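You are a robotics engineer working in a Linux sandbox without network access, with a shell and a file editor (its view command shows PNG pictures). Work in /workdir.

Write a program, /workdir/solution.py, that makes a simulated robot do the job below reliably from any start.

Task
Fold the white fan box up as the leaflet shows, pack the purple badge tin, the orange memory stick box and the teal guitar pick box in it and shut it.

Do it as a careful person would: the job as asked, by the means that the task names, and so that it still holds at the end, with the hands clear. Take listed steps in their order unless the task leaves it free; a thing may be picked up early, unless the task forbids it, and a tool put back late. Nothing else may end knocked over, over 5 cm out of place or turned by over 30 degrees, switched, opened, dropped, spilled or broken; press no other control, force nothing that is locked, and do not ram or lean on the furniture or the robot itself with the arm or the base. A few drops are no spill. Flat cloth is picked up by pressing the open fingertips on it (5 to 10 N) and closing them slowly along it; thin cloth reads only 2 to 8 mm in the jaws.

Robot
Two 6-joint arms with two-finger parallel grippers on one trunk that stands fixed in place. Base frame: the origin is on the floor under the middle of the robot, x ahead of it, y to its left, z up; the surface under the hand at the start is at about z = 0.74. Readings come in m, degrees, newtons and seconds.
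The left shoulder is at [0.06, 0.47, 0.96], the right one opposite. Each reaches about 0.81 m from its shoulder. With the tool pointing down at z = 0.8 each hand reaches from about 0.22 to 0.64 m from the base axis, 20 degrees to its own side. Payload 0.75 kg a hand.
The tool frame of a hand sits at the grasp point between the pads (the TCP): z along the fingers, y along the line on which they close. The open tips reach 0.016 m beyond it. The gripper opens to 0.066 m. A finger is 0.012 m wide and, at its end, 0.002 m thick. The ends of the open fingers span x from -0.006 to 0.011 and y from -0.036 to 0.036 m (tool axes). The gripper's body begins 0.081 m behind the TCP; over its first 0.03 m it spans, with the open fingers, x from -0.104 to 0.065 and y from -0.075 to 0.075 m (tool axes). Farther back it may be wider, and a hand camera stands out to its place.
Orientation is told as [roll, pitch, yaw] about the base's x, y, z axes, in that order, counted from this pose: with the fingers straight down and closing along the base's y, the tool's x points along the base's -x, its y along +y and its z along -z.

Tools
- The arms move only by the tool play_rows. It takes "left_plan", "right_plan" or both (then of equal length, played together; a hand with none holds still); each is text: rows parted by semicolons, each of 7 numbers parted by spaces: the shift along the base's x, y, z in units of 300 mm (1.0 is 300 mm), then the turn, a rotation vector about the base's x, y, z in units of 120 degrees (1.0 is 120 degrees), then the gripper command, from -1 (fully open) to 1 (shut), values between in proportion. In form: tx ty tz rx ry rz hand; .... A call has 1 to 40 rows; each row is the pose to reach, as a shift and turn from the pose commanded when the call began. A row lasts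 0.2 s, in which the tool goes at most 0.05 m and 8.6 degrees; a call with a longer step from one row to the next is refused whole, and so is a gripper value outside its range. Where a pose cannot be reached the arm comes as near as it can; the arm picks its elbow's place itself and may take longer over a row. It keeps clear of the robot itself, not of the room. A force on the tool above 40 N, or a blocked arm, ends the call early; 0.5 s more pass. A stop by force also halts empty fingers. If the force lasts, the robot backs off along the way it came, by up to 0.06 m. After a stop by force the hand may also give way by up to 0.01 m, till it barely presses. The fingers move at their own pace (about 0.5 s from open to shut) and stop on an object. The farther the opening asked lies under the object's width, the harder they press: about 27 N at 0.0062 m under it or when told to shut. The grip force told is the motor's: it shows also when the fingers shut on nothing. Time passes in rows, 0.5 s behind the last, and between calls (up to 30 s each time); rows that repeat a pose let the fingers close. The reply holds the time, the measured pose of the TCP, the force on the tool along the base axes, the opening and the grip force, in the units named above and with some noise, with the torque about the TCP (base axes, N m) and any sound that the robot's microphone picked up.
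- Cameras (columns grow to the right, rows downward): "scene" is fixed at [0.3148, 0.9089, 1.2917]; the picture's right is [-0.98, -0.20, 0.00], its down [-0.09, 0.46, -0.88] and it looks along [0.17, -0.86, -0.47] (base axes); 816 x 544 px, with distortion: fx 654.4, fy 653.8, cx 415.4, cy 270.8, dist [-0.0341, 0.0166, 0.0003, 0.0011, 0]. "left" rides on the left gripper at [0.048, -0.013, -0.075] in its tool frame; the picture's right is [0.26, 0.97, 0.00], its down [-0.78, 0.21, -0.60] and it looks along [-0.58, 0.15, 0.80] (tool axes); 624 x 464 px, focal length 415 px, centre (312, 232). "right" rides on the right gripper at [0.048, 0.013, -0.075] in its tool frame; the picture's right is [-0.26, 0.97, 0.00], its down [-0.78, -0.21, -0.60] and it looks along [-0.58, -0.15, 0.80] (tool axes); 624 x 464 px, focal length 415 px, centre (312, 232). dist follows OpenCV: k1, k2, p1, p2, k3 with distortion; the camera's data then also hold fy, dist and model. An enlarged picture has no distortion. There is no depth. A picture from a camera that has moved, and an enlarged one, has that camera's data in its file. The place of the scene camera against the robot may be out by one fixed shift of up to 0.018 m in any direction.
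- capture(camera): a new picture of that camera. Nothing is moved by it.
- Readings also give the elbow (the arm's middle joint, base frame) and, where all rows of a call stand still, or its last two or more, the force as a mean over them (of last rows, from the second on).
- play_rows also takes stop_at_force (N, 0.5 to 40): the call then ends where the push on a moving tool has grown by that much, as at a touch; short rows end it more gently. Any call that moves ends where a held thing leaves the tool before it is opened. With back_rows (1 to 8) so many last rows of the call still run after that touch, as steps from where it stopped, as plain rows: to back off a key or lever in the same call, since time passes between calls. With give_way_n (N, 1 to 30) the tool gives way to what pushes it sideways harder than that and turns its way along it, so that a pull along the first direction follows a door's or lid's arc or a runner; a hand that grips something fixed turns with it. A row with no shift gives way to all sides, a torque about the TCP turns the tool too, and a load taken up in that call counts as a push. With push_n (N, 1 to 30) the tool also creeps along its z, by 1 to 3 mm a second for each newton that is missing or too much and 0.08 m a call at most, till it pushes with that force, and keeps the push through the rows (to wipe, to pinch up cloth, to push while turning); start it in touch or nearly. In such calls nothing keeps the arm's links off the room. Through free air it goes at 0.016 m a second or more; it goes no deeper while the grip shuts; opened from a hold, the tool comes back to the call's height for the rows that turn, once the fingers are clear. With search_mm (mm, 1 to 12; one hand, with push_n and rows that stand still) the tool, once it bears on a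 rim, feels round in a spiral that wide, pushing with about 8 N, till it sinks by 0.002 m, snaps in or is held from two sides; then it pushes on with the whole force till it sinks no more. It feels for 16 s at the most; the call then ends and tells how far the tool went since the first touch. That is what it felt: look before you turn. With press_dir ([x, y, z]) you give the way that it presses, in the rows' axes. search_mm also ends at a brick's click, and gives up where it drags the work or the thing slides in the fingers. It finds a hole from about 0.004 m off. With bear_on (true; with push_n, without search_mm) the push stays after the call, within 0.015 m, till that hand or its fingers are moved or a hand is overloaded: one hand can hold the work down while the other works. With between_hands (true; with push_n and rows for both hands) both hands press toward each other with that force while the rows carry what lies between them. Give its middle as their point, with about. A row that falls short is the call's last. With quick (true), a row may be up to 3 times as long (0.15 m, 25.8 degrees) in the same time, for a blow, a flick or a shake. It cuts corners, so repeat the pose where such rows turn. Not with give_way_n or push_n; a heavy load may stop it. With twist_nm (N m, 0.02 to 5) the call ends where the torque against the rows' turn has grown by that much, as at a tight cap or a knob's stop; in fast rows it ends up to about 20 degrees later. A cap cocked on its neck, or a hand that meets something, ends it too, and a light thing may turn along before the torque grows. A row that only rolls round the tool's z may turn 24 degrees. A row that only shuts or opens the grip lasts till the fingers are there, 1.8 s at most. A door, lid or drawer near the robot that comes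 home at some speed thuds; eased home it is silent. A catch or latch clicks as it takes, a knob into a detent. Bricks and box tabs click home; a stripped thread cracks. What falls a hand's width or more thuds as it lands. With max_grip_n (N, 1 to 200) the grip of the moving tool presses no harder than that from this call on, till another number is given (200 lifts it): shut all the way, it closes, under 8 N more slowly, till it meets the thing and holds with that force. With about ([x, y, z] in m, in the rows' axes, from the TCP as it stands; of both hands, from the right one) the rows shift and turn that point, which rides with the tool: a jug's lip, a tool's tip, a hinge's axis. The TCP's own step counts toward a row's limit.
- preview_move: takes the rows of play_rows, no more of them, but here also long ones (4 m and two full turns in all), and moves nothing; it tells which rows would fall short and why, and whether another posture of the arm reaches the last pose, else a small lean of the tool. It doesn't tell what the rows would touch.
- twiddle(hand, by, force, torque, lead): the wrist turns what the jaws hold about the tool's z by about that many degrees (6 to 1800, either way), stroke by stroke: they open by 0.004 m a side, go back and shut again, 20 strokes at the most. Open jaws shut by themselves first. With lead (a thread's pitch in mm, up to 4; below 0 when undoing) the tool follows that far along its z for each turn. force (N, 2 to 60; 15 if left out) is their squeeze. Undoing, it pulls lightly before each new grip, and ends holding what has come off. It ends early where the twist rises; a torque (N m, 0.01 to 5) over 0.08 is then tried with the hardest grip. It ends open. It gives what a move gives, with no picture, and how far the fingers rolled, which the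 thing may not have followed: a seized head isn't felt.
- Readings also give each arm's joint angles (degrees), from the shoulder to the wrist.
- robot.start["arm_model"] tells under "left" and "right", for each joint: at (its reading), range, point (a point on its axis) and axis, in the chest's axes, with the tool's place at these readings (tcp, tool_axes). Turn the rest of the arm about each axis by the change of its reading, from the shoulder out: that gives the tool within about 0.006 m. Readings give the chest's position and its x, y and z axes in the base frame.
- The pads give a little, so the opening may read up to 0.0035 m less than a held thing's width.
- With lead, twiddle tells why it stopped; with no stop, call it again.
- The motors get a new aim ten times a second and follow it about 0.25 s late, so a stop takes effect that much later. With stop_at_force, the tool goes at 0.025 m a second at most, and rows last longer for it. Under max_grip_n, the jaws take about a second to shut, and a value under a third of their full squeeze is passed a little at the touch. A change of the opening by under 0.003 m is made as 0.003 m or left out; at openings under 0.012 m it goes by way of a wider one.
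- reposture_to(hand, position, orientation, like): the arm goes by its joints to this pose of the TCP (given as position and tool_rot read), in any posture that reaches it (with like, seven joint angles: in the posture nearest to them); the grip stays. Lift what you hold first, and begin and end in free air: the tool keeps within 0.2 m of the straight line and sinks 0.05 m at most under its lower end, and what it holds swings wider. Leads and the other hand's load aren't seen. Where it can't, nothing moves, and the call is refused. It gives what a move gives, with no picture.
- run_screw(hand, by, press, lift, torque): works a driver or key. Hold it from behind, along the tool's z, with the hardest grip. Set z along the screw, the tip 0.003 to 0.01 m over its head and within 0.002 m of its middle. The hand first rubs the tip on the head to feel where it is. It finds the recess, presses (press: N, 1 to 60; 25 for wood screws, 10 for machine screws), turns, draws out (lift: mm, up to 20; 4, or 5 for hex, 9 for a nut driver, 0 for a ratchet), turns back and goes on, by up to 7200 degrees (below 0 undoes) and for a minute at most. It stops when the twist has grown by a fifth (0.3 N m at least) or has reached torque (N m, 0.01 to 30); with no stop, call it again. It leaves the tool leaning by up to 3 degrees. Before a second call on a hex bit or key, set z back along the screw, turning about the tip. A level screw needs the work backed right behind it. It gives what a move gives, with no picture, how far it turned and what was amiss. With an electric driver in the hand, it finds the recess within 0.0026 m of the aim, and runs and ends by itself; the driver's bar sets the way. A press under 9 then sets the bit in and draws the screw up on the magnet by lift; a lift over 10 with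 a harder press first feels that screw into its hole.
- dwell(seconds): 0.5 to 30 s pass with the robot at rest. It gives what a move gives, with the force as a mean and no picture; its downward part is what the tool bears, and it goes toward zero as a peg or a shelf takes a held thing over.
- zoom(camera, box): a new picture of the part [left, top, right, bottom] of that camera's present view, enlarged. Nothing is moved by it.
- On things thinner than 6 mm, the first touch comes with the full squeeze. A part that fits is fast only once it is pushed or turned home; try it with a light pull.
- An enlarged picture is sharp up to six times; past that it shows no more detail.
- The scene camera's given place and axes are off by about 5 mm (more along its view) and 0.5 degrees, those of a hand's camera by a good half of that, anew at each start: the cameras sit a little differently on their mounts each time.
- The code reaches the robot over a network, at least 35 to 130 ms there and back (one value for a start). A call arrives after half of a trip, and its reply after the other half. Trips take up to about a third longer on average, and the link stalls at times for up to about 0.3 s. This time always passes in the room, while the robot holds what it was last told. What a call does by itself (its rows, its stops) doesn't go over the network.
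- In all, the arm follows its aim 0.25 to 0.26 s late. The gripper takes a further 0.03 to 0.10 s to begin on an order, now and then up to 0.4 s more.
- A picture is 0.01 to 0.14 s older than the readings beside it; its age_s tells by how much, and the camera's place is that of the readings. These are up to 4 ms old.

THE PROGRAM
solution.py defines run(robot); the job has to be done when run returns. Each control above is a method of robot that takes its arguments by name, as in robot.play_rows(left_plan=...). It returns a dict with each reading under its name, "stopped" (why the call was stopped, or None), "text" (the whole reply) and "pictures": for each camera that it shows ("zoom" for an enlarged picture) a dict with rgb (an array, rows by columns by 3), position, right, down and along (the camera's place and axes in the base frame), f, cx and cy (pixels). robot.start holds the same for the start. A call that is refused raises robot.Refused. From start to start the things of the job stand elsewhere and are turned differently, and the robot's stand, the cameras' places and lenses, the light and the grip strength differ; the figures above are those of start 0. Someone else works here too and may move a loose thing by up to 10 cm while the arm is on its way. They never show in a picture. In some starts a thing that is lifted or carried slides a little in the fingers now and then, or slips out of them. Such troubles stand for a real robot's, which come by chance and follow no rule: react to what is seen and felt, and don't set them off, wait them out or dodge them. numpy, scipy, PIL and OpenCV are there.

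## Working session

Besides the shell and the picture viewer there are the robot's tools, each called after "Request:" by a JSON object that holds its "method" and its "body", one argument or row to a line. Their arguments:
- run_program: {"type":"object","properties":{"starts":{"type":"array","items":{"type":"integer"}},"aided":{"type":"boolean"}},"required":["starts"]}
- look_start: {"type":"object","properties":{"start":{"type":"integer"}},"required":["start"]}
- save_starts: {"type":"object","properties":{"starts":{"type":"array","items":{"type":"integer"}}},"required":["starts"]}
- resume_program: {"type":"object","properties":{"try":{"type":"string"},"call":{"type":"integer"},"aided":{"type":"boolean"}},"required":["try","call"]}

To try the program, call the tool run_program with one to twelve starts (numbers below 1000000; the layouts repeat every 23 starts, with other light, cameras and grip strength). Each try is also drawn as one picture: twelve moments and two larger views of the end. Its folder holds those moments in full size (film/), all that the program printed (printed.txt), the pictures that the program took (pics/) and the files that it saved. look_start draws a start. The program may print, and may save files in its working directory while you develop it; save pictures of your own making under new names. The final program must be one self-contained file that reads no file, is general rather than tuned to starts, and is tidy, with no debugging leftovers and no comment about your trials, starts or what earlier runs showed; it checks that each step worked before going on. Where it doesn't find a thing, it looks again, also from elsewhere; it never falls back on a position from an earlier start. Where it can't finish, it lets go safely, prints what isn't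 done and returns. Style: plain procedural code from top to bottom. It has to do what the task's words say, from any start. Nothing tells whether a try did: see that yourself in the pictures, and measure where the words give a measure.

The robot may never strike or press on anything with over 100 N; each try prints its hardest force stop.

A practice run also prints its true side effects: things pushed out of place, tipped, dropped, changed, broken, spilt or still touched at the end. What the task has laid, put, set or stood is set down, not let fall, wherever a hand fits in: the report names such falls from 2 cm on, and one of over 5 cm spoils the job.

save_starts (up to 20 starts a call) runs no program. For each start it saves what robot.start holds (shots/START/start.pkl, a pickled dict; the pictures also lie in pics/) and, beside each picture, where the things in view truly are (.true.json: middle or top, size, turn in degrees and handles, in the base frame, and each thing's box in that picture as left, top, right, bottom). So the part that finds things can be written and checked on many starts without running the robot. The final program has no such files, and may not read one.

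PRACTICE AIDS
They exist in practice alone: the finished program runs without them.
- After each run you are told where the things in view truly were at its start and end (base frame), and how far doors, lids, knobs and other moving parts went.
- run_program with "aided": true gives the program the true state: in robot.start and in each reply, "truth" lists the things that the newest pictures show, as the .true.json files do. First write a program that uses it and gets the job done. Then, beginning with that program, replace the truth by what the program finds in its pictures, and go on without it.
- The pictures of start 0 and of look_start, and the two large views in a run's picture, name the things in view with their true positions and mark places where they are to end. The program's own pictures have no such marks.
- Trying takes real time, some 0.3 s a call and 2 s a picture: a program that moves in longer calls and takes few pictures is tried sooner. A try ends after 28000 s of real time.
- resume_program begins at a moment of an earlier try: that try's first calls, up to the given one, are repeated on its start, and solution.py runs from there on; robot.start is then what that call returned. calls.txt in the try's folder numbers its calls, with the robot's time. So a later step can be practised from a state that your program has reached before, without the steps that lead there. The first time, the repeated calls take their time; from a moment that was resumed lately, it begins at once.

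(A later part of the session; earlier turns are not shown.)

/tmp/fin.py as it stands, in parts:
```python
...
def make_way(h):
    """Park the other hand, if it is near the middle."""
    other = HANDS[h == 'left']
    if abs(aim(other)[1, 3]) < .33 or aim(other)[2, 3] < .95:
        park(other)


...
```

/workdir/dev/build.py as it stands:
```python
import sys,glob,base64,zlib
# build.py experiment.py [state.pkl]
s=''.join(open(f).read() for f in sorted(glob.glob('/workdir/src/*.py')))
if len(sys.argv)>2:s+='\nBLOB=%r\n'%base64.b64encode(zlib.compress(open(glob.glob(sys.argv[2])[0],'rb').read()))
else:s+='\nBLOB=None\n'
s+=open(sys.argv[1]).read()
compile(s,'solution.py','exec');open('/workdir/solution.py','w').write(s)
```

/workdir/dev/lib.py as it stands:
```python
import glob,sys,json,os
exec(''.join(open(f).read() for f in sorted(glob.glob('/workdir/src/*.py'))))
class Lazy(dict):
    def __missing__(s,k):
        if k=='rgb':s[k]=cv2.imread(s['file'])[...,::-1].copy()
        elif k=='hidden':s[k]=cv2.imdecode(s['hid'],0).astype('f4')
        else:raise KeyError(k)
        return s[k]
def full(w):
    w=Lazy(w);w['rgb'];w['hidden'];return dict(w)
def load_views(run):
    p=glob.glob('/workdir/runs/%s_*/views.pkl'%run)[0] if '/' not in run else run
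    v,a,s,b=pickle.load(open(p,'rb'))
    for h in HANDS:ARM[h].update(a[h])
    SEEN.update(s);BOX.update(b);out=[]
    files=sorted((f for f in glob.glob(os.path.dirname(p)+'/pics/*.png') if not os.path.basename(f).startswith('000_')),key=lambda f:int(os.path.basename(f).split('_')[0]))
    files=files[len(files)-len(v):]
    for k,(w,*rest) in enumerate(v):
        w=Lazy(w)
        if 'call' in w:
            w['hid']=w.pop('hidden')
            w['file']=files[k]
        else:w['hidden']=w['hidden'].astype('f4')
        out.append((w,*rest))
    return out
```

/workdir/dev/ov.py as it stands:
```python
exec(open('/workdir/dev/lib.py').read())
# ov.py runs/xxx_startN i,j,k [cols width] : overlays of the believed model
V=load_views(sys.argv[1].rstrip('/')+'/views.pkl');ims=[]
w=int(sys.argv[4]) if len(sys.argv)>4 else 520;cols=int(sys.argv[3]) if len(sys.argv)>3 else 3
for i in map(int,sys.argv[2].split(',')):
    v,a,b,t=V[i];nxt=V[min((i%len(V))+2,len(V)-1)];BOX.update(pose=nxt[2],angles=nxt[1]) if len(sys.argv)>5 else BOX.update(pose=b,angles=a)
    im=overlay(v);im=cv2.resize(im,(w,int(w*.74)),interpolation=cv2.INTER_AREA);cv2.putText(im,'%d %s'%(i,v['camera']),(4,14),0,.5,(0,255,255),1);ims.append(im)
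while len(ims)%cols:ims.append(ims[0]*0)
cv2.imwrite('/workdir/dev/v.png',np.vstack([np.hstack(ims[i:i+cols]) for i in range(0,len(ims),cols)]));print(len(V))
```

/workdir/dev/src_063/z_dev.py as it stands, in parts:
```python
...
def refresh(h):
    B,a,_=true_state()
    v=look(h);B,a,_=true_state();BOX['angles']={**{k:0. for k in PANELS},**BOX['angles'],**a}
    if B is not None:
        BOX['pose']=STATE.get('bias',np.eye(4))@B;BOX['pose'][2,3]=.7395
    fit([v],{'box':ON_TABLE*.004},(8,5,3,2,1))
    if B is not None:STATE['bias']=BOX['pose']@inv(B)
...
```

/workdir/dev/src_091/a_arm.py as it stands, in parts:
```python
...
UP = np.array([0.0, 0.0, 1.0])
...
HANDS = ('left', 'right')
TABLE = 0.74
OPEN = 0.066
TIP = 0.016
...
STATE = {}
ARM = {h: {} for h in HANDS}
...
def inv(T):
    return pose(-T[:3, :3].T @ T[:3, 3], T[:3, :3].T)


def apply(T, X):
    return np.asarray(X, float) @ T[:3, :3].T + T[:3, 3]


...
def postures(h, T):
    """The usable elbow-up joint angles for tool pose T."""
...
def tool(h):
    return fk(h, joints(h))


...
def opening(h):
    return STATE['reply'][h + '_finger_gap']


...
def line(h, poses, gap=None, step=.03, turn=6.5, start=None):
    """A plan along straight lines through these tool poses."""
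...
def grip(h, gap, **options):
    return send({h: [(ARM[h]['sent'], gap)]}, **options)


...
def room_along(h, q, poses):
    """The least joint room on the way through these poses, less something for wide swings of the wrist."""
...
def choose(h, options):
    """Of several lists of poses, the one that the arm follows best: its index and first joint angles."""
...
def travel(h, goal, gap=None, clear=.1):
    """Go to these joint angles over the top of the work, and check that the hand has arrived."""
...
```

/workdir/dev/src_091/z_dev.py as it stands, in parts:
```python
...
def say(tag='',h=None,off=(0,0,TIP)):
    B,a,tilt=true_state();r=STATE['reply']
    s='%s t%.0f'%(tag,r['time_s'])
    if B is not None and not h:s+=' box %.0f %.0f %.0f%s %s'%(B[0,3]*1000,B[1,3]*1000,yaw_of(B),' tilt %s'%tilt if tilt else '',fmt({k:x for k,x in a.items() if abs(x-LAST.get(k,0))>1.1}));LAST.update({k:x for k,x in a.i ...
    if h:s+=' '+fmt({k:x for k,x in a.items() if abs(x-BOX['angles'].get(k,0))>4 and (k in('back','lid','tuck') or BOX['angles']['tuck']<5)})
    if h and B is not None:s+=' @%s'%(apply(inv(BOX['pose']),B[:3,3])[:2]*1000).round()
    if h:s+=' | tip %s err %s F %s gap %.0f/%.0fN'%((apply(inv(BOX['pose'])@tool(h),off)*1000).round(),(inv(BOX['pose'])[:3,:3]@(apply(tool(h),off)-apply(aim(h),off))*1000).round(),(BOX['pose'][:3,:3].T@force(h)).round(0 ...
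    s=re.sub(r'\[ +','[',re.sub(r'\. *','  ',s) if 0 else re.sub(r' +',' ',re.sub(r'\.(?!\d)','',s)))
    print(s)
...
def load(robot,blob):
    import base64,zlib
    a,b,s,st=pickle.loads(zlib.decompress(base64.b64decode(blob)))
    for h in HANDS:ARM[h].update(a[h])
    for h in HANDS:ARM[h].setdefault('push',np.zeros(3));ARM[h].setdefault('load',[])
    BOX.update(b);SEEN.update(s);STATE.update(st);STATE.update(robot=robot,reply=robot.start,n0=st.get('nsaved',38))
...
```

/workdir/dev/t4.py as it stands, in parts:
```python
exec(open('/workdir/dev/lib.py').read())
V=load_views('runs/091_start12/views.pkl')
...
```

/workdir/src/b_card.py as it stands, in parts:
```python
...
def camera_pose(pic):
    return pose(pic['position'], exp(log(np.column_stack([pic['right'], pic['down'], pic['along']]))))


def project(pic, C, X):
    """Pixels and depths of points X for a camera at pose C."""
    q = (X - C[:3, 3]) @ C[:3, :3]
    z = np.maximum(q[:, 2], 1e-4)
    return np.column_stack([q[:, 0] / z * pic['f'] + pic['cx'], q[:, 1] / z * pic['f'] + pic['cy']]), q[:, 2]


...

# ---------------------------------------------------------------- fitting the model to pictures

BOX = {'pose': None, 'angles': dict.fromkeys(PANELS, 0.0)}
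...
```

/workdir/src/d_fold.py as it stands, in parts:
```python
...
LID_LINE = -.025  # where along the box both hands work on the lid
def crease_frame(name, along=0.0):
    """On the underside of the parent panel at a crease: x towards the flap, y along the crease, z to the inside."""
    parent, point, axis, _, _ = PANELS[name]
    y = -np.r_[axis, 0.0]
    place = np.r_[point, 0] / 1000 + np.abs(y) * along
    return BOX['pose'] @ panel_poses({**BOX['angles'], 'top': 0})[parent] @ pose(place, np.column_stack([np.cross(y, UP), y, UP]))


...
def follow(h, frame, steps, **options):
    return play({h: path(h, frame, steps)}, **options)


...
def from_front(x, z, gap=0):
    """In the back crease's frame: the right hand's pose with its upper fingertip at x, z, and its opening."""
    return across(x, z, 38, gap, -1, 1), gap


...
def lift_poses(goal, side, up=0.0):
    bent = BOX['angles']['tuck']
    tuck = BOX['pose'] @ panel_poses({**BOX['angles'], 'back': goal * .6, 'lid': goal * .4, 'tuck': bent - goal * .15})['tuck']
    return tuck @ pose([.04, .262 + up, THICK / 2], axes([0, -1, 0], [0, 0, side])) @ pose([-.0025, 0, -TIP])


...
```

View /workdir/runs/092_start14/film.png

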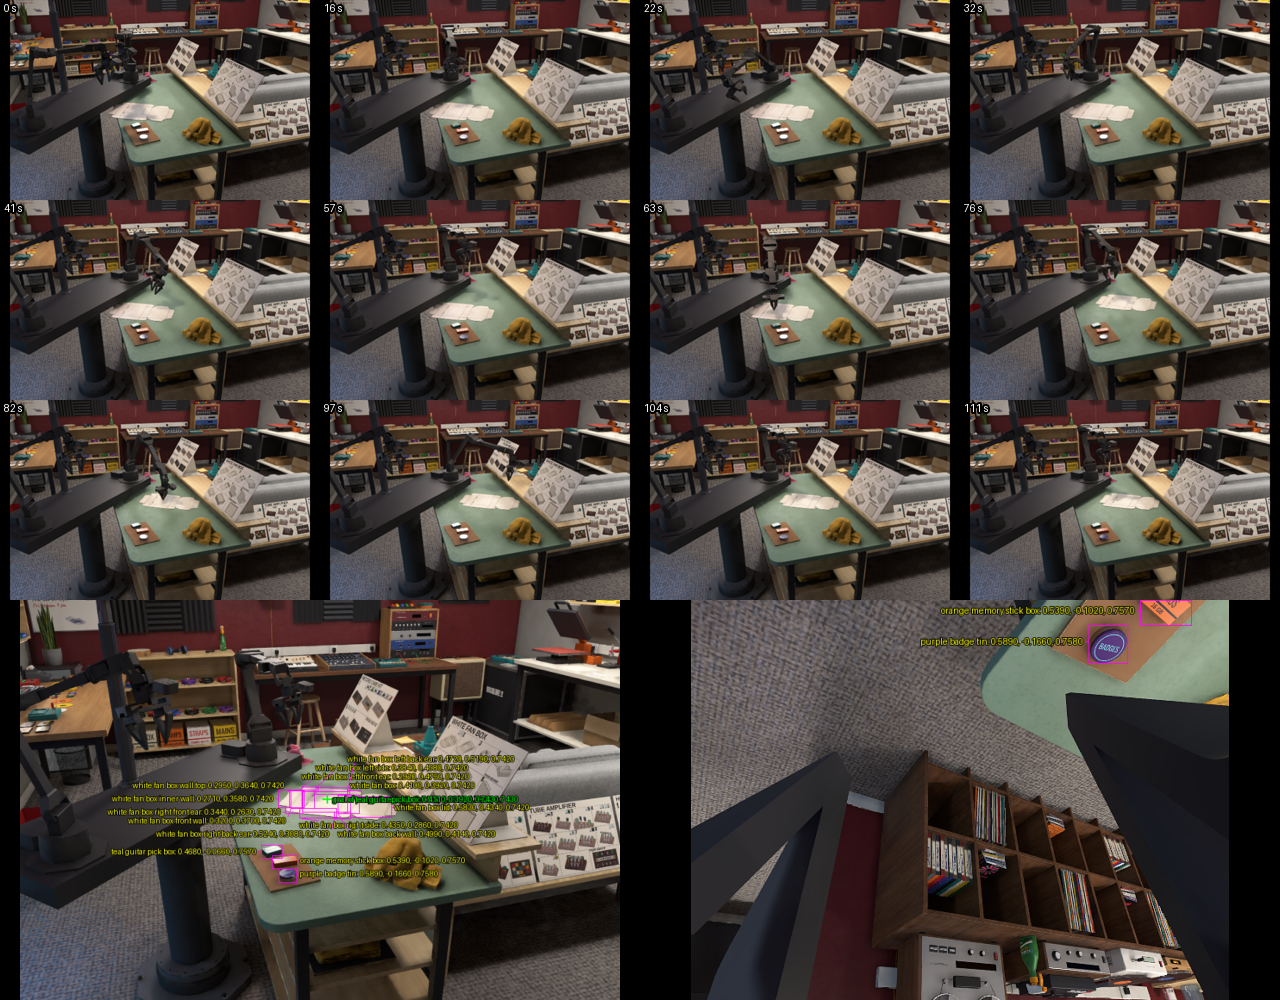

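```bash
cd /workdir; python3 - <<'EOF'
import pickle,numpy as np
np.set_printoptions(precision=3,suppress=True,linewidth=200)
C=pickle.load(open('runs/092_start14/calls.pkl','rb'))
for n,d,t,hs,o in C:
    if 42<=n<=52 or n in (7,8,9,10,11):
        print(n,d['left'][0][:3,3],d['left'][1][:3,3],d['left'][1][:3,2].round(2),d['left'][2],[l[:230] for l in t.split('\n') if l.startswith(('left_joint','stopped')) or 'reach' in l])
EOF
```

```text
8 [ 0.158 -0.004  0.875] [0.162 0.003 0.868] [ 0.24  0.5  -0.83] [-1.1 14.   4.6] ['left_joint angles: [84.5, 52.8, 0.0, 48.7, -17.4, 107.3, 70.7]', "left hand out of reach, approached as far as the arm can: row 9 (row 9: the arm would meet the robot's body; short by 0.003 m and 1.0 degrees)"]
9 [ 0.158 -0.003  0.878] [0.162 0.003 0.869] [ 0.24  0.52 -0.82] [-1.  14.4  1.8] ['left_joint angles: [84.6, 54.6, 0.0, 45.5, -18.0, 110.3, 70.6]']
11 [ 0.158 -0.004  0.882] [ 0.162 -0.     0.868] [ 0.25  0.5  -0.83] [  2.1 -13.9   2.3] ['left_joint angles: [84.8, 54.1, 0.0, 46.3, -17.9, 108.7, 70.7]']
44 [0.566 0.535 0.869] [0.561 0.532 0.859] [ 0.01 -0.14 -0.99] [-6.1 -1.9  1.8] ['left_joint angles: [-10.1, 36.6, 0.0, 74.6, 8.3, 69.7, 6.1]', 'stopped in row 11 (left hand): the force on the tool passed its limit at 47 N (the readings are from after the stop); the commanded pose is now the measured one']
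45 [0.57  0.539 0.885] [0.565 0.534 0.877] [ 0.   -0.12 -0.99] [-9.1 -1.9 -0.6] ['left_joint angles: [-10.0, 36.5, 0.0, 71.2, 7.3, 73.7, 3.0]']
47 [0.576 0.541 0.874] [0.57  0.538 0.863] [ 0.05 -0.12 -0.99] [-7.4 -1.7  1.8] ['left_joint angles: [-10.4, 36.8, 0.0, 73.5, 7.9, 68.6, 5.1]', 'stopped in row 2 (left hand): the force on the tool passed its limit at 66 N (the readings are from after the stop); the commanded pose is now the measured one']
48 [0.57  0.535 0.915] [0.565 0.533 0.906] [-0.   -0.13 -0.99] [-9.5 -1.5 -0.6] ['left_joint angles: [-9.9, 34.9, 0.0, 68.2, 7.4, 78.3, 3.9]']
50 [0.574 0.537 0.875] [0.568 0.536 0.863] [ 0.04 -0.12 -0.99] [-7.3 -1.   0.9] ['left_joint angles: [-10.3, 36.6, 0.0, 73.9, 7.9, 68.7, 5.5]', 'stopped in row 3 (left hand): the force on the tool passed its limit at 55 N (the readings are from after the stop); the commanded pose is now the measured one']
51 [0.571 0.537 0.873] [0.566 0.536 0.863] [ 0.03 -0.12 -0.99] [-5.02 -1.01 -0.01] ['left_joint angles: [-10.3, 36.6, 0.0, 73.8, 7.8, 69.2, 5.3]']
52 [0.571 0.538 0.932] [0.565 0.536 0.906] [ 0.02 -0.12 -0.99] [ 1.3  0.5 -4.2] ['left_joint angles: [-10.3, 34.1, 0.0, 69.5, 7.4, 76.7, 6.2]']
```

```bash
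cd /workdir; ls runs/092_start14/film | head -20; python3 - <<'EOF'
import cv2,numpy as np,glob
v=cv2.imread('dev/v.png');f=sorted(glob.glob('runs/092_start14/film/*'));a=cv2.imread(f[9]);print(a.shape)
s=cv2.imread('runs/092_start14/pics/000_scene.png')
cv2.imwrite('dev/v.png',np.vstack([v,np.hstack([cv2.resize(a,(700,467)),cv2.resize(s,(700,467))])]))
EOF
```

```text
00_0s.png
01_16s.png
02_22s.png
03_32s.png
04_41s.png
05_57s.png
06_63s.png
07_76s.png
08_82s.png
09_97s.png
10_104s.png
11_111s.png
(400, 640, 3)
```

View /workdir/dev/v.png

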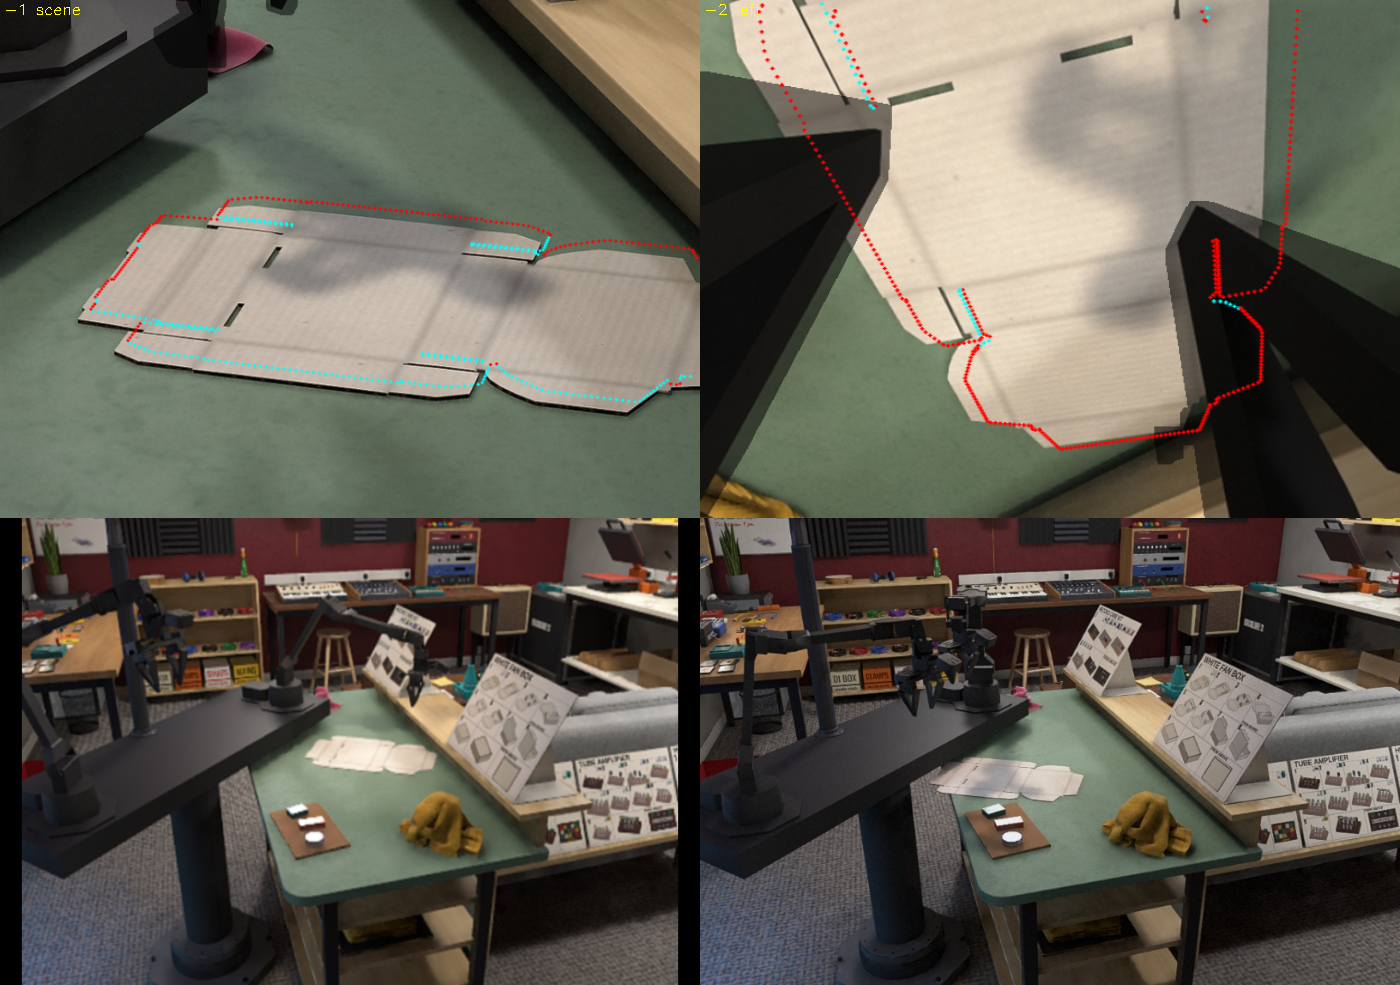

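```bash
cd /workdir; ls shots/0 shots/0/pics; cat > dev/top.py <<'EOF'
exec(open('/workdir/dev/lib.py').read())
def top(pic,res=.005):
    xs,ys=np.arange(1.15,-.05,-res),np.arange(1.0,-.6,-res)
    X=np.stack(np.meshgrid(xs,ys,indexing='ij')+(np.full((len(xs),len(ys)),TABLE),),-1) if isinstance(np.meshgrid(xs,ys),tuple) else np.stack(np.meshgrid(xs,ys,indexing='ij')+[np.full((len(xs),len(ys)),TABLE)],-1)
    px,z=project(pic,camera_pose(pic),X.reshape(-1,3));px=px.reshape(len(xs),len(ys),2).astype('f4')
    im=cv2.remap(pic['rgb'][...,::-1].copy(),px[...,0],px[...,1],cv2.INTER_LINEAR)
    P=lambda x,y:(int((1.0-y)/res),int((1.15-x)/res))
    for x in (.2,.4,.6,.8,1.0):cv2.line(im,P(x,1),P(x,-.6),(255,255,255),1) if x in(.2,.6,1.) else 0
    for y in (-.4,0,.4,.8):cv2.line(im,P(0,y),P(1.15,y),(255,255,255),1)
    for y in (.47,-.47):cv2.circle(im,P(.06,y),4,(0,0,255),-1)
    return im
ims=[]
for s in map(int,sys.argv[1:]):
    st=pickle.load(open('shots/%d/start.pkl'%s,'rb'));im=top(st['pictures']['scene']);cv2.putText(im,str(s),(4,18),0,.7,(0,255,255),2);ims.append(im)
while len(ims)%5:ims.append(ims[0]*0)
cv2.imwrite('dev/v.png',np.vstack([np.hstack(ims[i:i+5]) for i in range(0,len(ims),5)]))
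EOF
python3 dev/top.py $(seq 0 19)
```

```text
shots/0:
pics
start.pkl

shots/0/pics:
000_left.json
000_left.png
000_left.true.json
000_right.json
000_right.png
000_right.true.json
000_scene.json
000_scene.png
000_scene.true.json
```

View /workdir/dev/v.png

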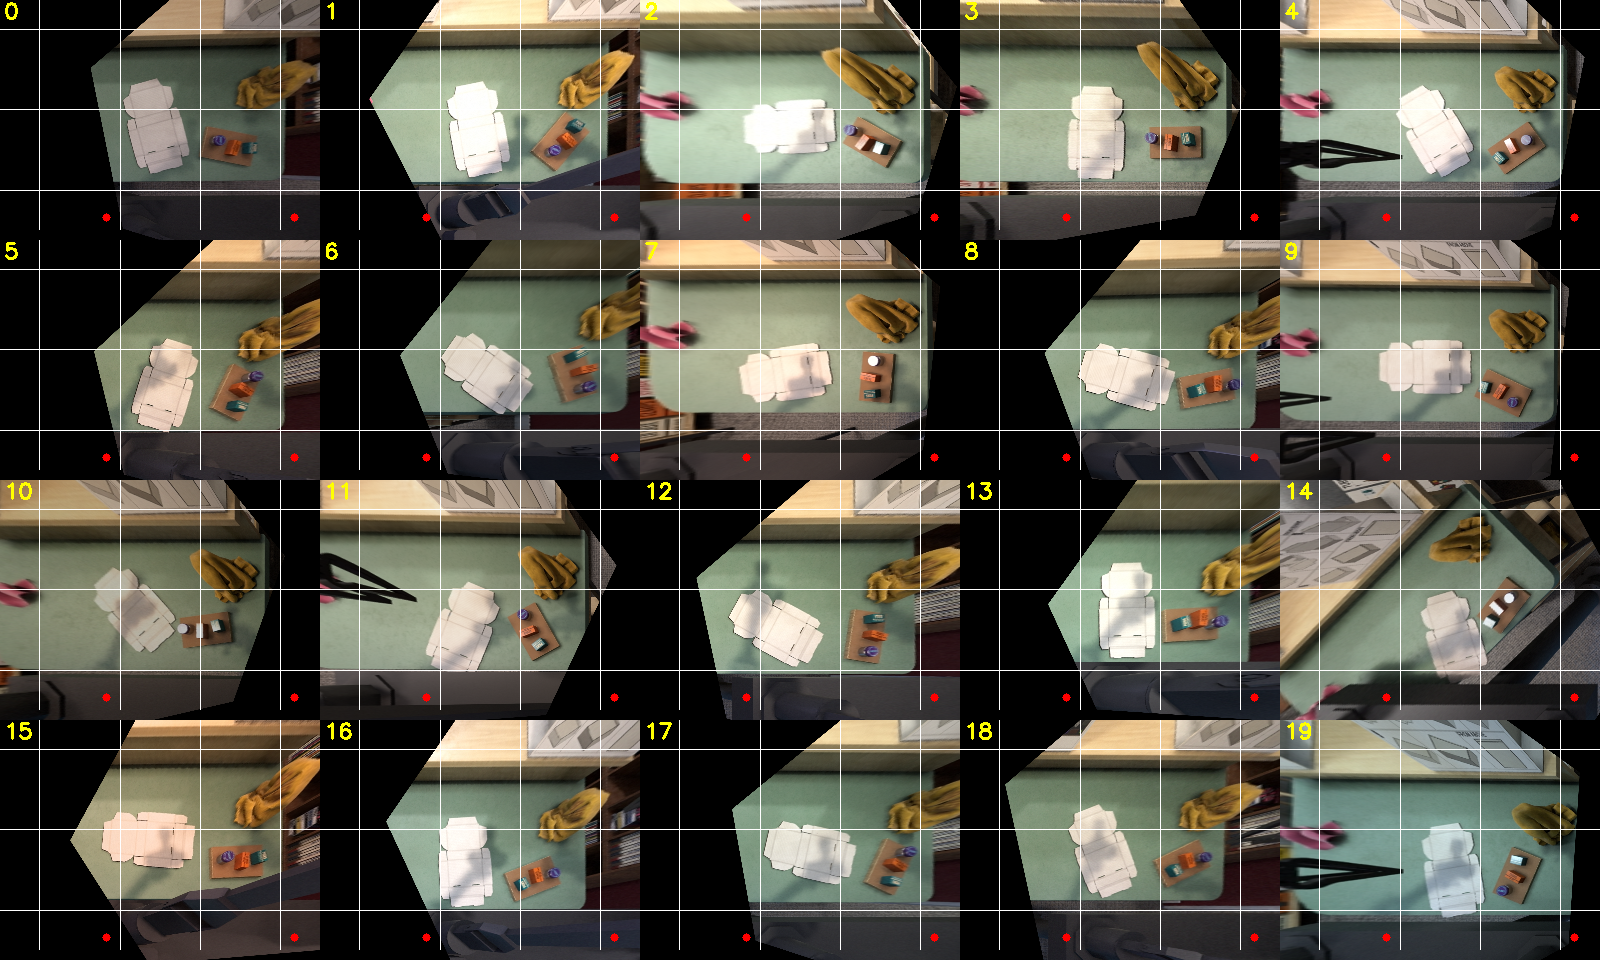

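```bash
cd /workdir; python3 dev/ov.py runs/092_start18 -13,-12,-11,-10,-9,-8 3 560; cat > dev/t5.py <<'EOF'
exec(open('/workdir/dev/lib.py').read())
for r in ('092_start18','092_start15','092_start17','092_start13'):
    a,b,s,st=pickle.load(open('runs/%s/t8.pkl'%r,'rb'))
    for h in HANDS:ARM[h].update(a[h])
    BOX.update(b)
    for side in (1,-1):
        P=[lift_poses(0,side,.04)]+[lift_poses(x,side) for x in np.linspace(0,88,8)]
        print(r,side,[(q.round(),round(room_along('left',q,P[1:]))) for q in postures('left',P[0])])
EOF
python3 dev/t5.py
```

```text
187
092_start18 1 [(array([ -4.,  38.,  87.,  25.,  68., 145.]), -99), (array([  -4.,   38.,   87., -155.,  -68.,  -35.]), -99)]
092_start18 -1 [(array([ -4.,  38.,  85.,  25.,  68., -34.]), 22), (array([  -4.,   38.,   85., -155.,  -68.,  146.]), -99)]
092_start15 1 [(array([ -6.,  40.,  84.,  26.,  71., 143.]), -99), (array([  -6.,   40.,   84., -154.,  -71.,  -37.]), -99)]
092_start15 -1 [(array([ -6.,  40.,  83.,  26.,  71., -37.]), 21), (array([  -6.,   40.,   83., -154.,  -71.,  143.]), -99)]
092_start17 1 [(array([ -7.,  40.,  85.,  27.,  71., 142.]), -99), (array([  -7.,   40.,   85., -153.,  -71.,  -38.]), -99)]
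092_start17 -1 [(array([ -7.,  40.,  83.,  27.,  72., -38.]), 21), (array([  -7.,   40.,   83., -153.,  -72.,  142.]), -99)]
092_start13 1 [(array([ -7.,  40.,  84.,  28.,  71., 142.]), -99), (array([  -7.,   40.,   84., -152.,  -71.,  -38.]), -99)]
092_start13 -1 [(array([ -6.,  41.,  83.,  28.,  72., -38.]), 20), (array([  -6.,   41.,   83., -152.,  -72.,  142.]), -99)]
```

View /workdir/dev/v.png

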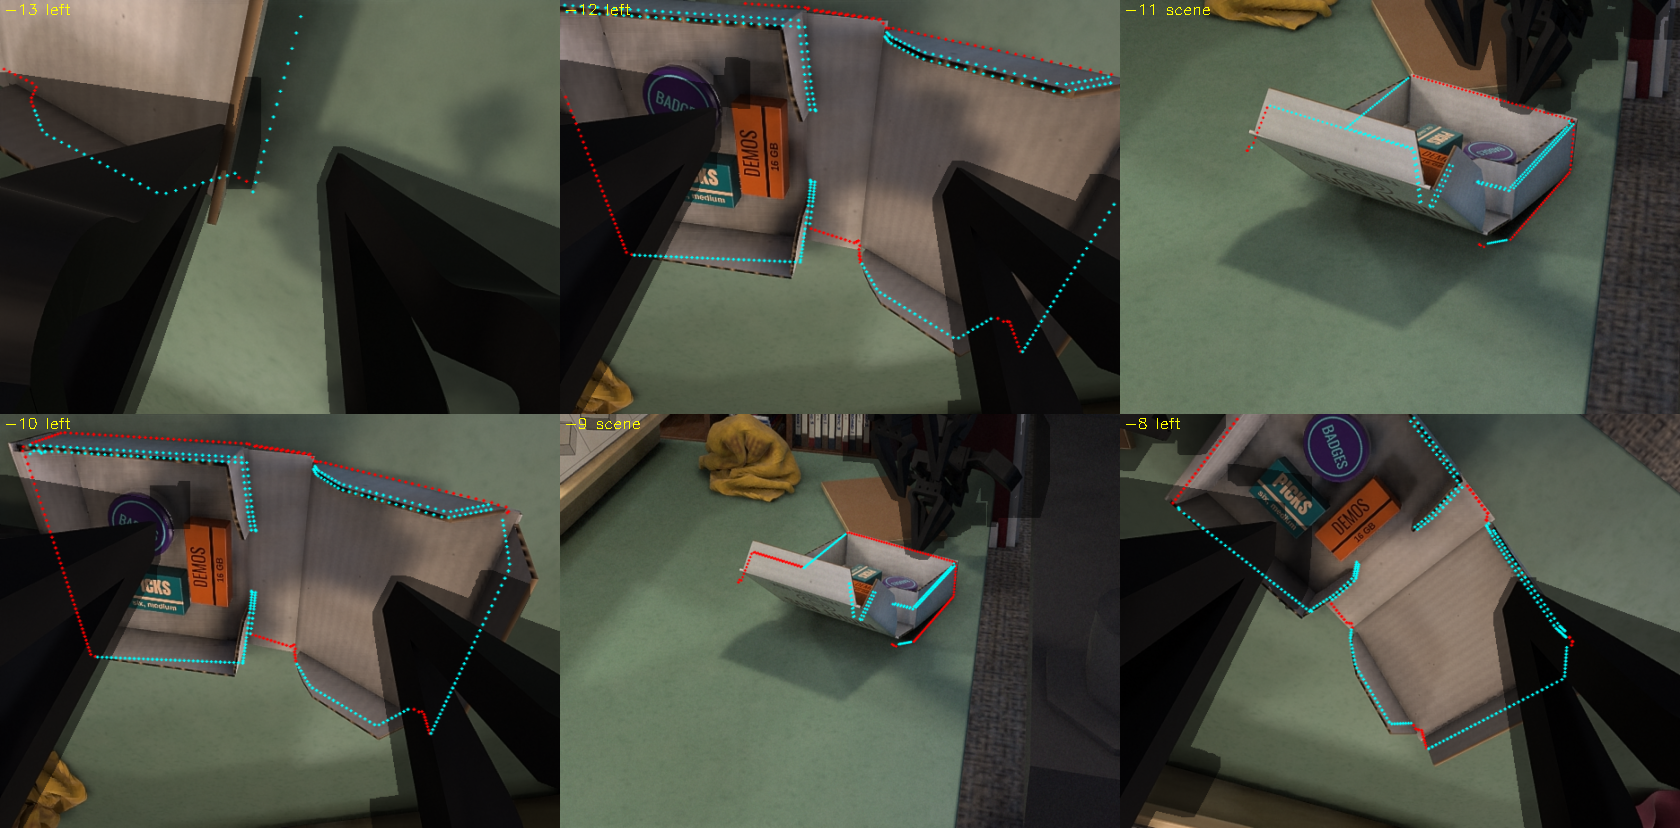

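```bash
cd /workdir; python3 - <<'EOF'
s=open('src/z_dev.py').read()
s=s.replace("""    if h and B is not None:s+=' @%s'%(apply(inv(BOX['pose']),B[:3,3])[:2]*1000).round()
""","""    if h and B is not None:s+=' @%s%s'%((apply(inv(BOX['pose']),B[:3,3])[:2]*1000).round(),' TILT %s'%tilt if tilt else '')
""")
open('src/z_dev.py','w').write(s)
EOF
cat > dev/m2.py <<'EOF'
def main(robot):
    STATE['tail']=40
    make_way('right')
    for x,zs,down,back,gap in ((-.1335,.049,8,.5,.008),(-.1335,.049,8,2.5,.008),(-.1335,.047,8,2,.008),(-.1335,.047,8,2,.012),(-.1335,.047,8,3.5,.012)):
        way = [from_front(x, z, gap) for z in (.1, .058, .053, zs)]
        _, q = choose('right', [[crease_frame('back', LID_LINE) @ T for T, _ in way]])
        travel('right', q, OPEN)
        refresh('right', .3)
        frame=crease_frame('back', LID_LINE)
        follow('right', frame, way[:1] * 3+way[1:]);say('down','right')
        follow('right', frame, way[-1:] * 4, push=-down * UP + back * frame[:3, 0]);say('press %.1f'%(1000*apply(inv(frame) @ tool('right'), [0, -opening('right') / 2, TIP])[2]),'right')
        follow('right', frame, [way[2], way[0]])
EOF
python3 dev/build.py dev/m2.py runs/092_start18/t8.pkl
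```

```text
(no output)
```

Request:
{"method": "resume_program", "body": {
  "try": "092_start18",
  "call": 619,
  "aided": true
}}

```text
start 18: the program ran to its end; ended at 1035 s after 36 calls; force stops 3, the hardest at 46 N; side effects: none; picture: runs/093_start18/film.png
truly, at the start (base frame, m): white fan box middle [0.434, 0.281, 0.741], turned -68.0 degrees; purple badge tin middle [0.448, -0.175, 0.758], turned 38.0 degrees; white fan box inside top [0.435, 0.282, 0.743], turned -68.0 degrees; orange memory stick box middle [0.433, -0.096, 0.757], turned 19.0 degrees; teal guitar pick box middle [0.385, -0.032, 0.757], turned 35.0 degrees; brown goods board middle [0.424, -0.1, 0.744], turned 26.0 degrees; white fan box left side middle [0.394, 0.382, 0.741], turned to 0.0 degrees (shut 90.0, open 0.0); white fan box front wall middle [0.348, 0.247, 0.741], turned to -0.0 degrees (shut 90.0, open 0.0); white fan box left front ear middle [0.306, 0.348, 0.741], turned to -0.0 degrees (shut 90.0, open 0.0); white fan box wall top middle [0.324, 0.238, 0.741], turned to -0.0 degrees (shut 90.0, open 0.0); white fan box left back ear middle [0.479, 0.416, 0.741], turned to 0.0 degrees (shut 90.0, open 0.0); white fan box back wall middle [0.519, 0.315, 0.741], turned to -0.0 degrees (shut 90.0, open 0.0); white fan box inner wall middle [0.301, 0.228, 0.741], turned to 0.0 degrees (shut 90.0, open 0.0); white fan box right front ear middle [0.386, 0.145, 0.741], turned to -0.0 degrees (shut 90.0, open 0.0); white fan box right side middle [0.474, 0.179, 0.741], turned to 0.0 degrees (shut 90.0, open 0.0); white fan box right back ear middle [0.559, 0.213, 0.741], turned to 0.0 degrees (shut 90.0, open 0.0)
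truly, at the end (base frame, m): white fan box middle [0.365, 0.169, 0.741], turned -15.0 degrees; purple badge tin middle [0.332, 0.16, 0.752], turned 53.0 degrees; white fan box inside top [0.366, 0.17, 0.743], turned -15.0 degrees; orange memory stick box middle [0.374, 0.204, 0.751], turned 167.0 degrees; teal guitar pick box middle [0.392, 0.147, 0.751], turned 76.0 degrees; white fan box wall top middle [0.349, 0.105, 0.787], turned to 82.8 degrees (shut 90.0, open 0.0); white fan box inner wall middle [0.349, 0.108, 0.765], turned to 96.2 degrees (shut 90.0, open 0.0); white fan box front wall middle [0.348, 0.102, 0.764], turned to 89.4 degrees (shut 90.0, open 0.0); white fan box right front ear middle [0.405, 0.09, 0.765], turned to 89.6 degrees (shut 90.0, open 0.0); white fan box left side middle [0.281, 0.19, 0.764], turned to 90.1 degrees (shut 90.0, open 0.0); white fan box right side middle [0.449, 0.147, 0.764], turned to 89.0 degrees (shut 90.0, open 0.0); white fan box left back ear middle [0.323, 0.251, 0.764], turned to 82.2 degrees (shut 90.0, open 0.0); white fan box right back ear middle [0.442, 0.22, 0.764], turned to 82.9 degrees (shut 90.0, open 0.0); white fan box back wall middle [0.388, 0.257, 0.742], turned to 0.2 degrees (shut 90.0, open 0.0); brown goods board middle [0.424, -0.1, 0.744], turned 26.0 degrees; white fan box lid middle [0.41, 0.341, 0.742], turned to -0.3 degrees (shut 90.0, open 0.0)
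truly, parts that move: white fan box left side turns from 90 (shut) to 0 (open) degrees: 0 at the start, 0 to 147.2 on the way, 90.1 at the end; white fan box front wall turns from 90 (shut) to 0 (open) degrees: -0 at the start, -0.1 to 90.5 on the way, 89.4 at the end; white fan box left front ear turns from 90 (shut) to 0 (open) degrees: -0 at the start, -21.7 to 153.6 on the way, 89.6 at the end; white fan box wall top turns from 90 (shut) to 0 (open) degrees: -0 at the start, -0 to 85.4 on the way, 82.8 at the end; white fan box left back ear turns from 90 (shut) to 0 (open) degrees: 0 at the start, -21.8 to 154.8 on the way, 82.2 at the end; white fan box back wall turns from 90 (shut) to 0 (open) degrees: -0 at the start, -0.9 to 0.6 on the way, 0.2 at the end; white fan box inner wall turns from 90 (shut) to 0 (open) degrees: 0 at the start, 0 to 111.6 on the way, 96.2 at the end; white fan box right front ear turns from 90 (shut) to 0 (open) degrees: -0 at the start, -26.7 to 157.1 on the way, 89.6 at the end
r0.79/2 down t989 @[-5 7] | tip [-28 -69 42] err [-0 -2 -4] F [-1 -4 2] gap 34/0N
press 48.0 t990 @[-5 7] | tip [-28 -70 44] err [-1 -2 -2] F [2 8 1] gap 13/2N
r0.78/1 down t998 @[-5 3] | tip [-29 -68 43] err [-2 -0 -3] F [1 0 2] gap 10/13N
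press 47.0 t999 @[-4 2] TILT 1 | tip [-29 -69 44] err [-1 -2 -3] F [-0 -0 2] gap 10/13N
ENDED stopped in row 5 (right hand): the held thing left the tool; the comma
r0.81/3 down t1008 @[-4 7] | tip [-28 -68 40] err [-1 -0 -4] F [-0 -3 4] gap 30/0N
press 43.0 t1010 @[-5 -2] | tip [-28 -71 39] err [-1 -3 -6] F [2 8 2] gap 14/8N
ENDED stopped in row 5 (right hand): the held thing left the tool; the comma
r0.71/8 down t1020 @[-4 6] | tip [-27 -70 39] err [0 -1 -4] F [-2 -5 2] gap 25/0N
press 44.1 t1021 @[-6 0] | tip [-29 -70 40] err [-1 -1 -3] F [0 1 3] gap 13/9N
ENDED stopped in row 5 (right hand): the held thing left the tool; the comma
r0.78/7 down t1030 @[-3 4] | tip [-28 -71 39] err [-1 -1 -4] F [-2 -6 3] gap 27/0N
press 44.7 t1031 @[-4 -1] | tip [-29 -70 41] err [-1 -1 -3] F [2 9 1] gap 13/7N
ENDED stopped in row 5 (right hand): the held thing left the tool; the comma
```

```bash
cd /workdir; cat > dev/m2.py <<'EOF'
def main(robot):
    STATE['tail']=40
    make_way('right')
    for x,zs,down,back,gap in ((-.1335,.049,8,.5,.008),(-.1335,.049,8,2.5,.008),(-.1335,.047,8,2,.008),(-.1335,.047,8,2,.012),(-.1315,.047,8,2,.012)):
        way = [from_front(x, z, gap) for z in (.1, .058, .053, zs)]
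        _, q = choose('right', [[crease_frame('back', LID_LINE) @ T for T, _ in way]])
        travel('right', q, OPEN)
        refresh('right', .3)
        frame=crease_frame('back', LID_LINE)
        grip('right',gap,max_grip_n=200)
        follow('right', frame, way);say('down','right')
        follow('right', frame, way[-1:] * 4, push=-down * UP + back * frame[:3, 0]);say('press %.1f'%(1000*apply(inv(frame) @ tool('right'), [0, -opening('right') / 2, TIP])[2]),'right')
        follow('right', frame, [from_front(x,z,.016) for z in (.05,.053,.06,.1)])
EOF
python3 dev/build.py dev/m2.py runs/092_start18/t8.pkl
```

```text
(no output)
```

Request:
{"method": "resume_program", "body": {
  "try": "092_start18",
  "call": 619,
  "aided": true
}}

```text
start 18: the program ran to its end; ended at 1025 s after 31 calls; force stops 0; side effects: none; picture: runs/094_start18/film.png
truly, at the start (base frame, m): white fan box middle [0.434, 0.281, 0.741], turned -68.0 degrees; purple badge tin middle [0.448, -0.175, 0.758], turned 38.0 degrees; white fan box inside top [0.435, 0.282, 0.743], turned -68.0 degrees; orange memory stick box middle [0.433, -0.096, 0.757], turned 19.0 degrees; teal guitar pick box middle [0.385, -0.032, 0.757], turned 35.0 degrees; brown goods board middle [0.424, -0.1, 0.744], turned 26.0 degrees; white fan box left side middle [0.394, 0.382, 0.741], turned to 0.0 degrees (shut 90.0, open 0.0); white fan box front wall middle [0.348, 0.247, 0.741], turned to -0.0 degrees (shut 90.0, open 0.0); white fan box left front ear middle [0.306, 0.348, 0.741], turned to -0.0 degrees (shut 90.0, open 0.0); white fan box wall top middle [0.324, 0.238, 0.741], turned to -0.0 degrees (shut 90.0, open 0.0); white fan box left back ear middle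 [0.479, 0.416, 0.741], turned to 0.0 degrees (shut 90.0, open 0.0); white fan box back wall middle [0.519, 0.315, 0.741], turned to -0.0 degrees (shut 90.0, open 0.0); white fan box inner wall middle [0.301, 0.228, 0.741], turned to 0.0 degrees (shut 90.0, open 0.0); white fan box right front ear middle [0.386, 0.145, 0.741], turned to -0.0 degrees (shut 90.0, open 0.0); white fan box right side middle [0.474, 0.179, 0.741], turned to 0.0 degrees (shut 90.0, open 0.0); white fan box right back ear middle [0.559, 0.213, 0.741], turned to 0.0 degrees (shut 90.0, open 0.0)
truly, at the end (base frame, m): white fan box middle [0.389, 0.194, 0.742], turned -18.0 degrees; purple badge tin middle [0.357, 0.193, 0.752], turned 49.0 degrees; white fan box inside top [0.389, 0.196, 0.743], turned -18.0 degrees; orange memory stick box middle [0.4, 0.231, 0.752], turned 161.0 degrees; teal guitar pick box middle [0.414, 0.176, 0.752], turned 71.0 degrees; white fan box wall top middle [0.368, 0.131, 0.787], turned to 82.7 degrees (shut 90.0, open 0.0); white fan box front wall middle [0.367, 0.128, 0.764], turned to 89.4 degrees (shut 90.0, open 0.0); white fan box inner wall middle [0.369, 0.135, 0.765], turned to 96.3 degrees (shut 90.0, open 0.0); white fan box right front ear middle [0.424, 0.113, 0.765], turned to 89.6 degrees (shut 90.0, open 0.0); white fan box left side middle [0.306, 0.221, 0.764], turned to 90.1 degrees (shut 90.0, open 0.0); white fan box right side middle [0.471, 0.167, 0.764], turned to 89.0 degrees (shut 90.0, open 0.0); white fan box left back ear middle [0.352, 0.279, 0.764], turned to 82.4 degrees (shut 90.0, open 0.0); white fan box right back ear middle [0.469, 0.24, 0.764], turned to 83.1 degrees (shut 90.0, open 0.0); white fan box back wall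 middle [0.417, 0.281, 0.742], turned to -0.0 degrees (shut 90.0, open 0.0); brown goods board middle [0.424, -0.1, 0.744], turned 26.0 degrees; white fan box lid middle [0.444, 0.364, 0.741], turned to 0.0 degrees (shut 90.0, open 0.0)
truly, parts that move: white fan box left side turns from 90 (shut) to 0 (open) degrees: 0 at the start, 0 to 90.1 on the way, 90.1 at the end; white fan box front wall turns from 90 (shut) to 0 (open) degrees: -0 at the start, -0 to 90.6 on the way, 89.4 at the end; white fan box left front ear turns from 90 (shut) to 0 (open) degrees: -0 at the start, -0 to -0 on the way, -0 at the end; white fan box wall top turns from 90 (shut) to 0 (open) degrees: -0 at the start, -0 to 82.8 on the way, 82.7 at the end; white fan box left back ear turns from 90 (shut) to 0 (open) degrees: 0 at the start, 0 to 82.4 on the way, 82.4 at the end; white fan box back wall turns from 90 (shut) to 0 (open) degrees: -0 at the start, -0.1 to -0 on the way, -0 at the end; white fan box inner wall turns from 90 (shut) to 0 (open) degrees: 0 at the start, 0 to 96.3 on the way, 96.3 at the end; white fan box right front ear turns from 90 (shut) to 0 (open) degrees: -0 at the start, -0 to 90.1 on the way, 89.6 at the end
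r0.79/1 down t990 @[-4 7] | tip [-29 -69 45] err [-1 -1 -1] F [-1 -10 6] gap 8/0N
press 47.3 t991 @[-4 7] | tip [-28 -68 45] err [-1 -1 -2] F [-1 -4 10] gap 8/2N
r0.81/0 down t998 @[-5 7] | tip [-29 -68 45] err [-2 0 -1] F [-1 -3 4] gap 7/1N
press 47.6 t999 @[-5 7] | tip [-28 -68 45] err [-1 -1 -1] F [0 5 3] gap 8/2N
r0.77/1 down t1006 @[-4 8] | tip [-29 -68 45] err [-1 -0 1] F [-0 -7 5] gap 9/0N
press 47.2 t1007 @[-4 8] | tip [-29 -67 44] err [-1 1 -0] F [-2 -7 15] gap 10/4N
r0.81/2 down t1014 @[-4 9] | tip [-28 -69 44] err [-0 1 0] F [-1 -6 6] gap 12/1N
press 47.1 t1015 @[-4 9] | tip [-28 -69 43] err [-0 0 -0] F [-1 -2 8] gap 13/3N
r0.80/3 down t1022 @[-4 10] | tip [-28 -67 44] err [-0 0 0] F [-3 -11 7] gap 12/1N
press 47.1 t1023 @[-4 10] | tip [-28 -67 43] err [-0 1 -0] F [-1 0 15] gap 12/2N
```

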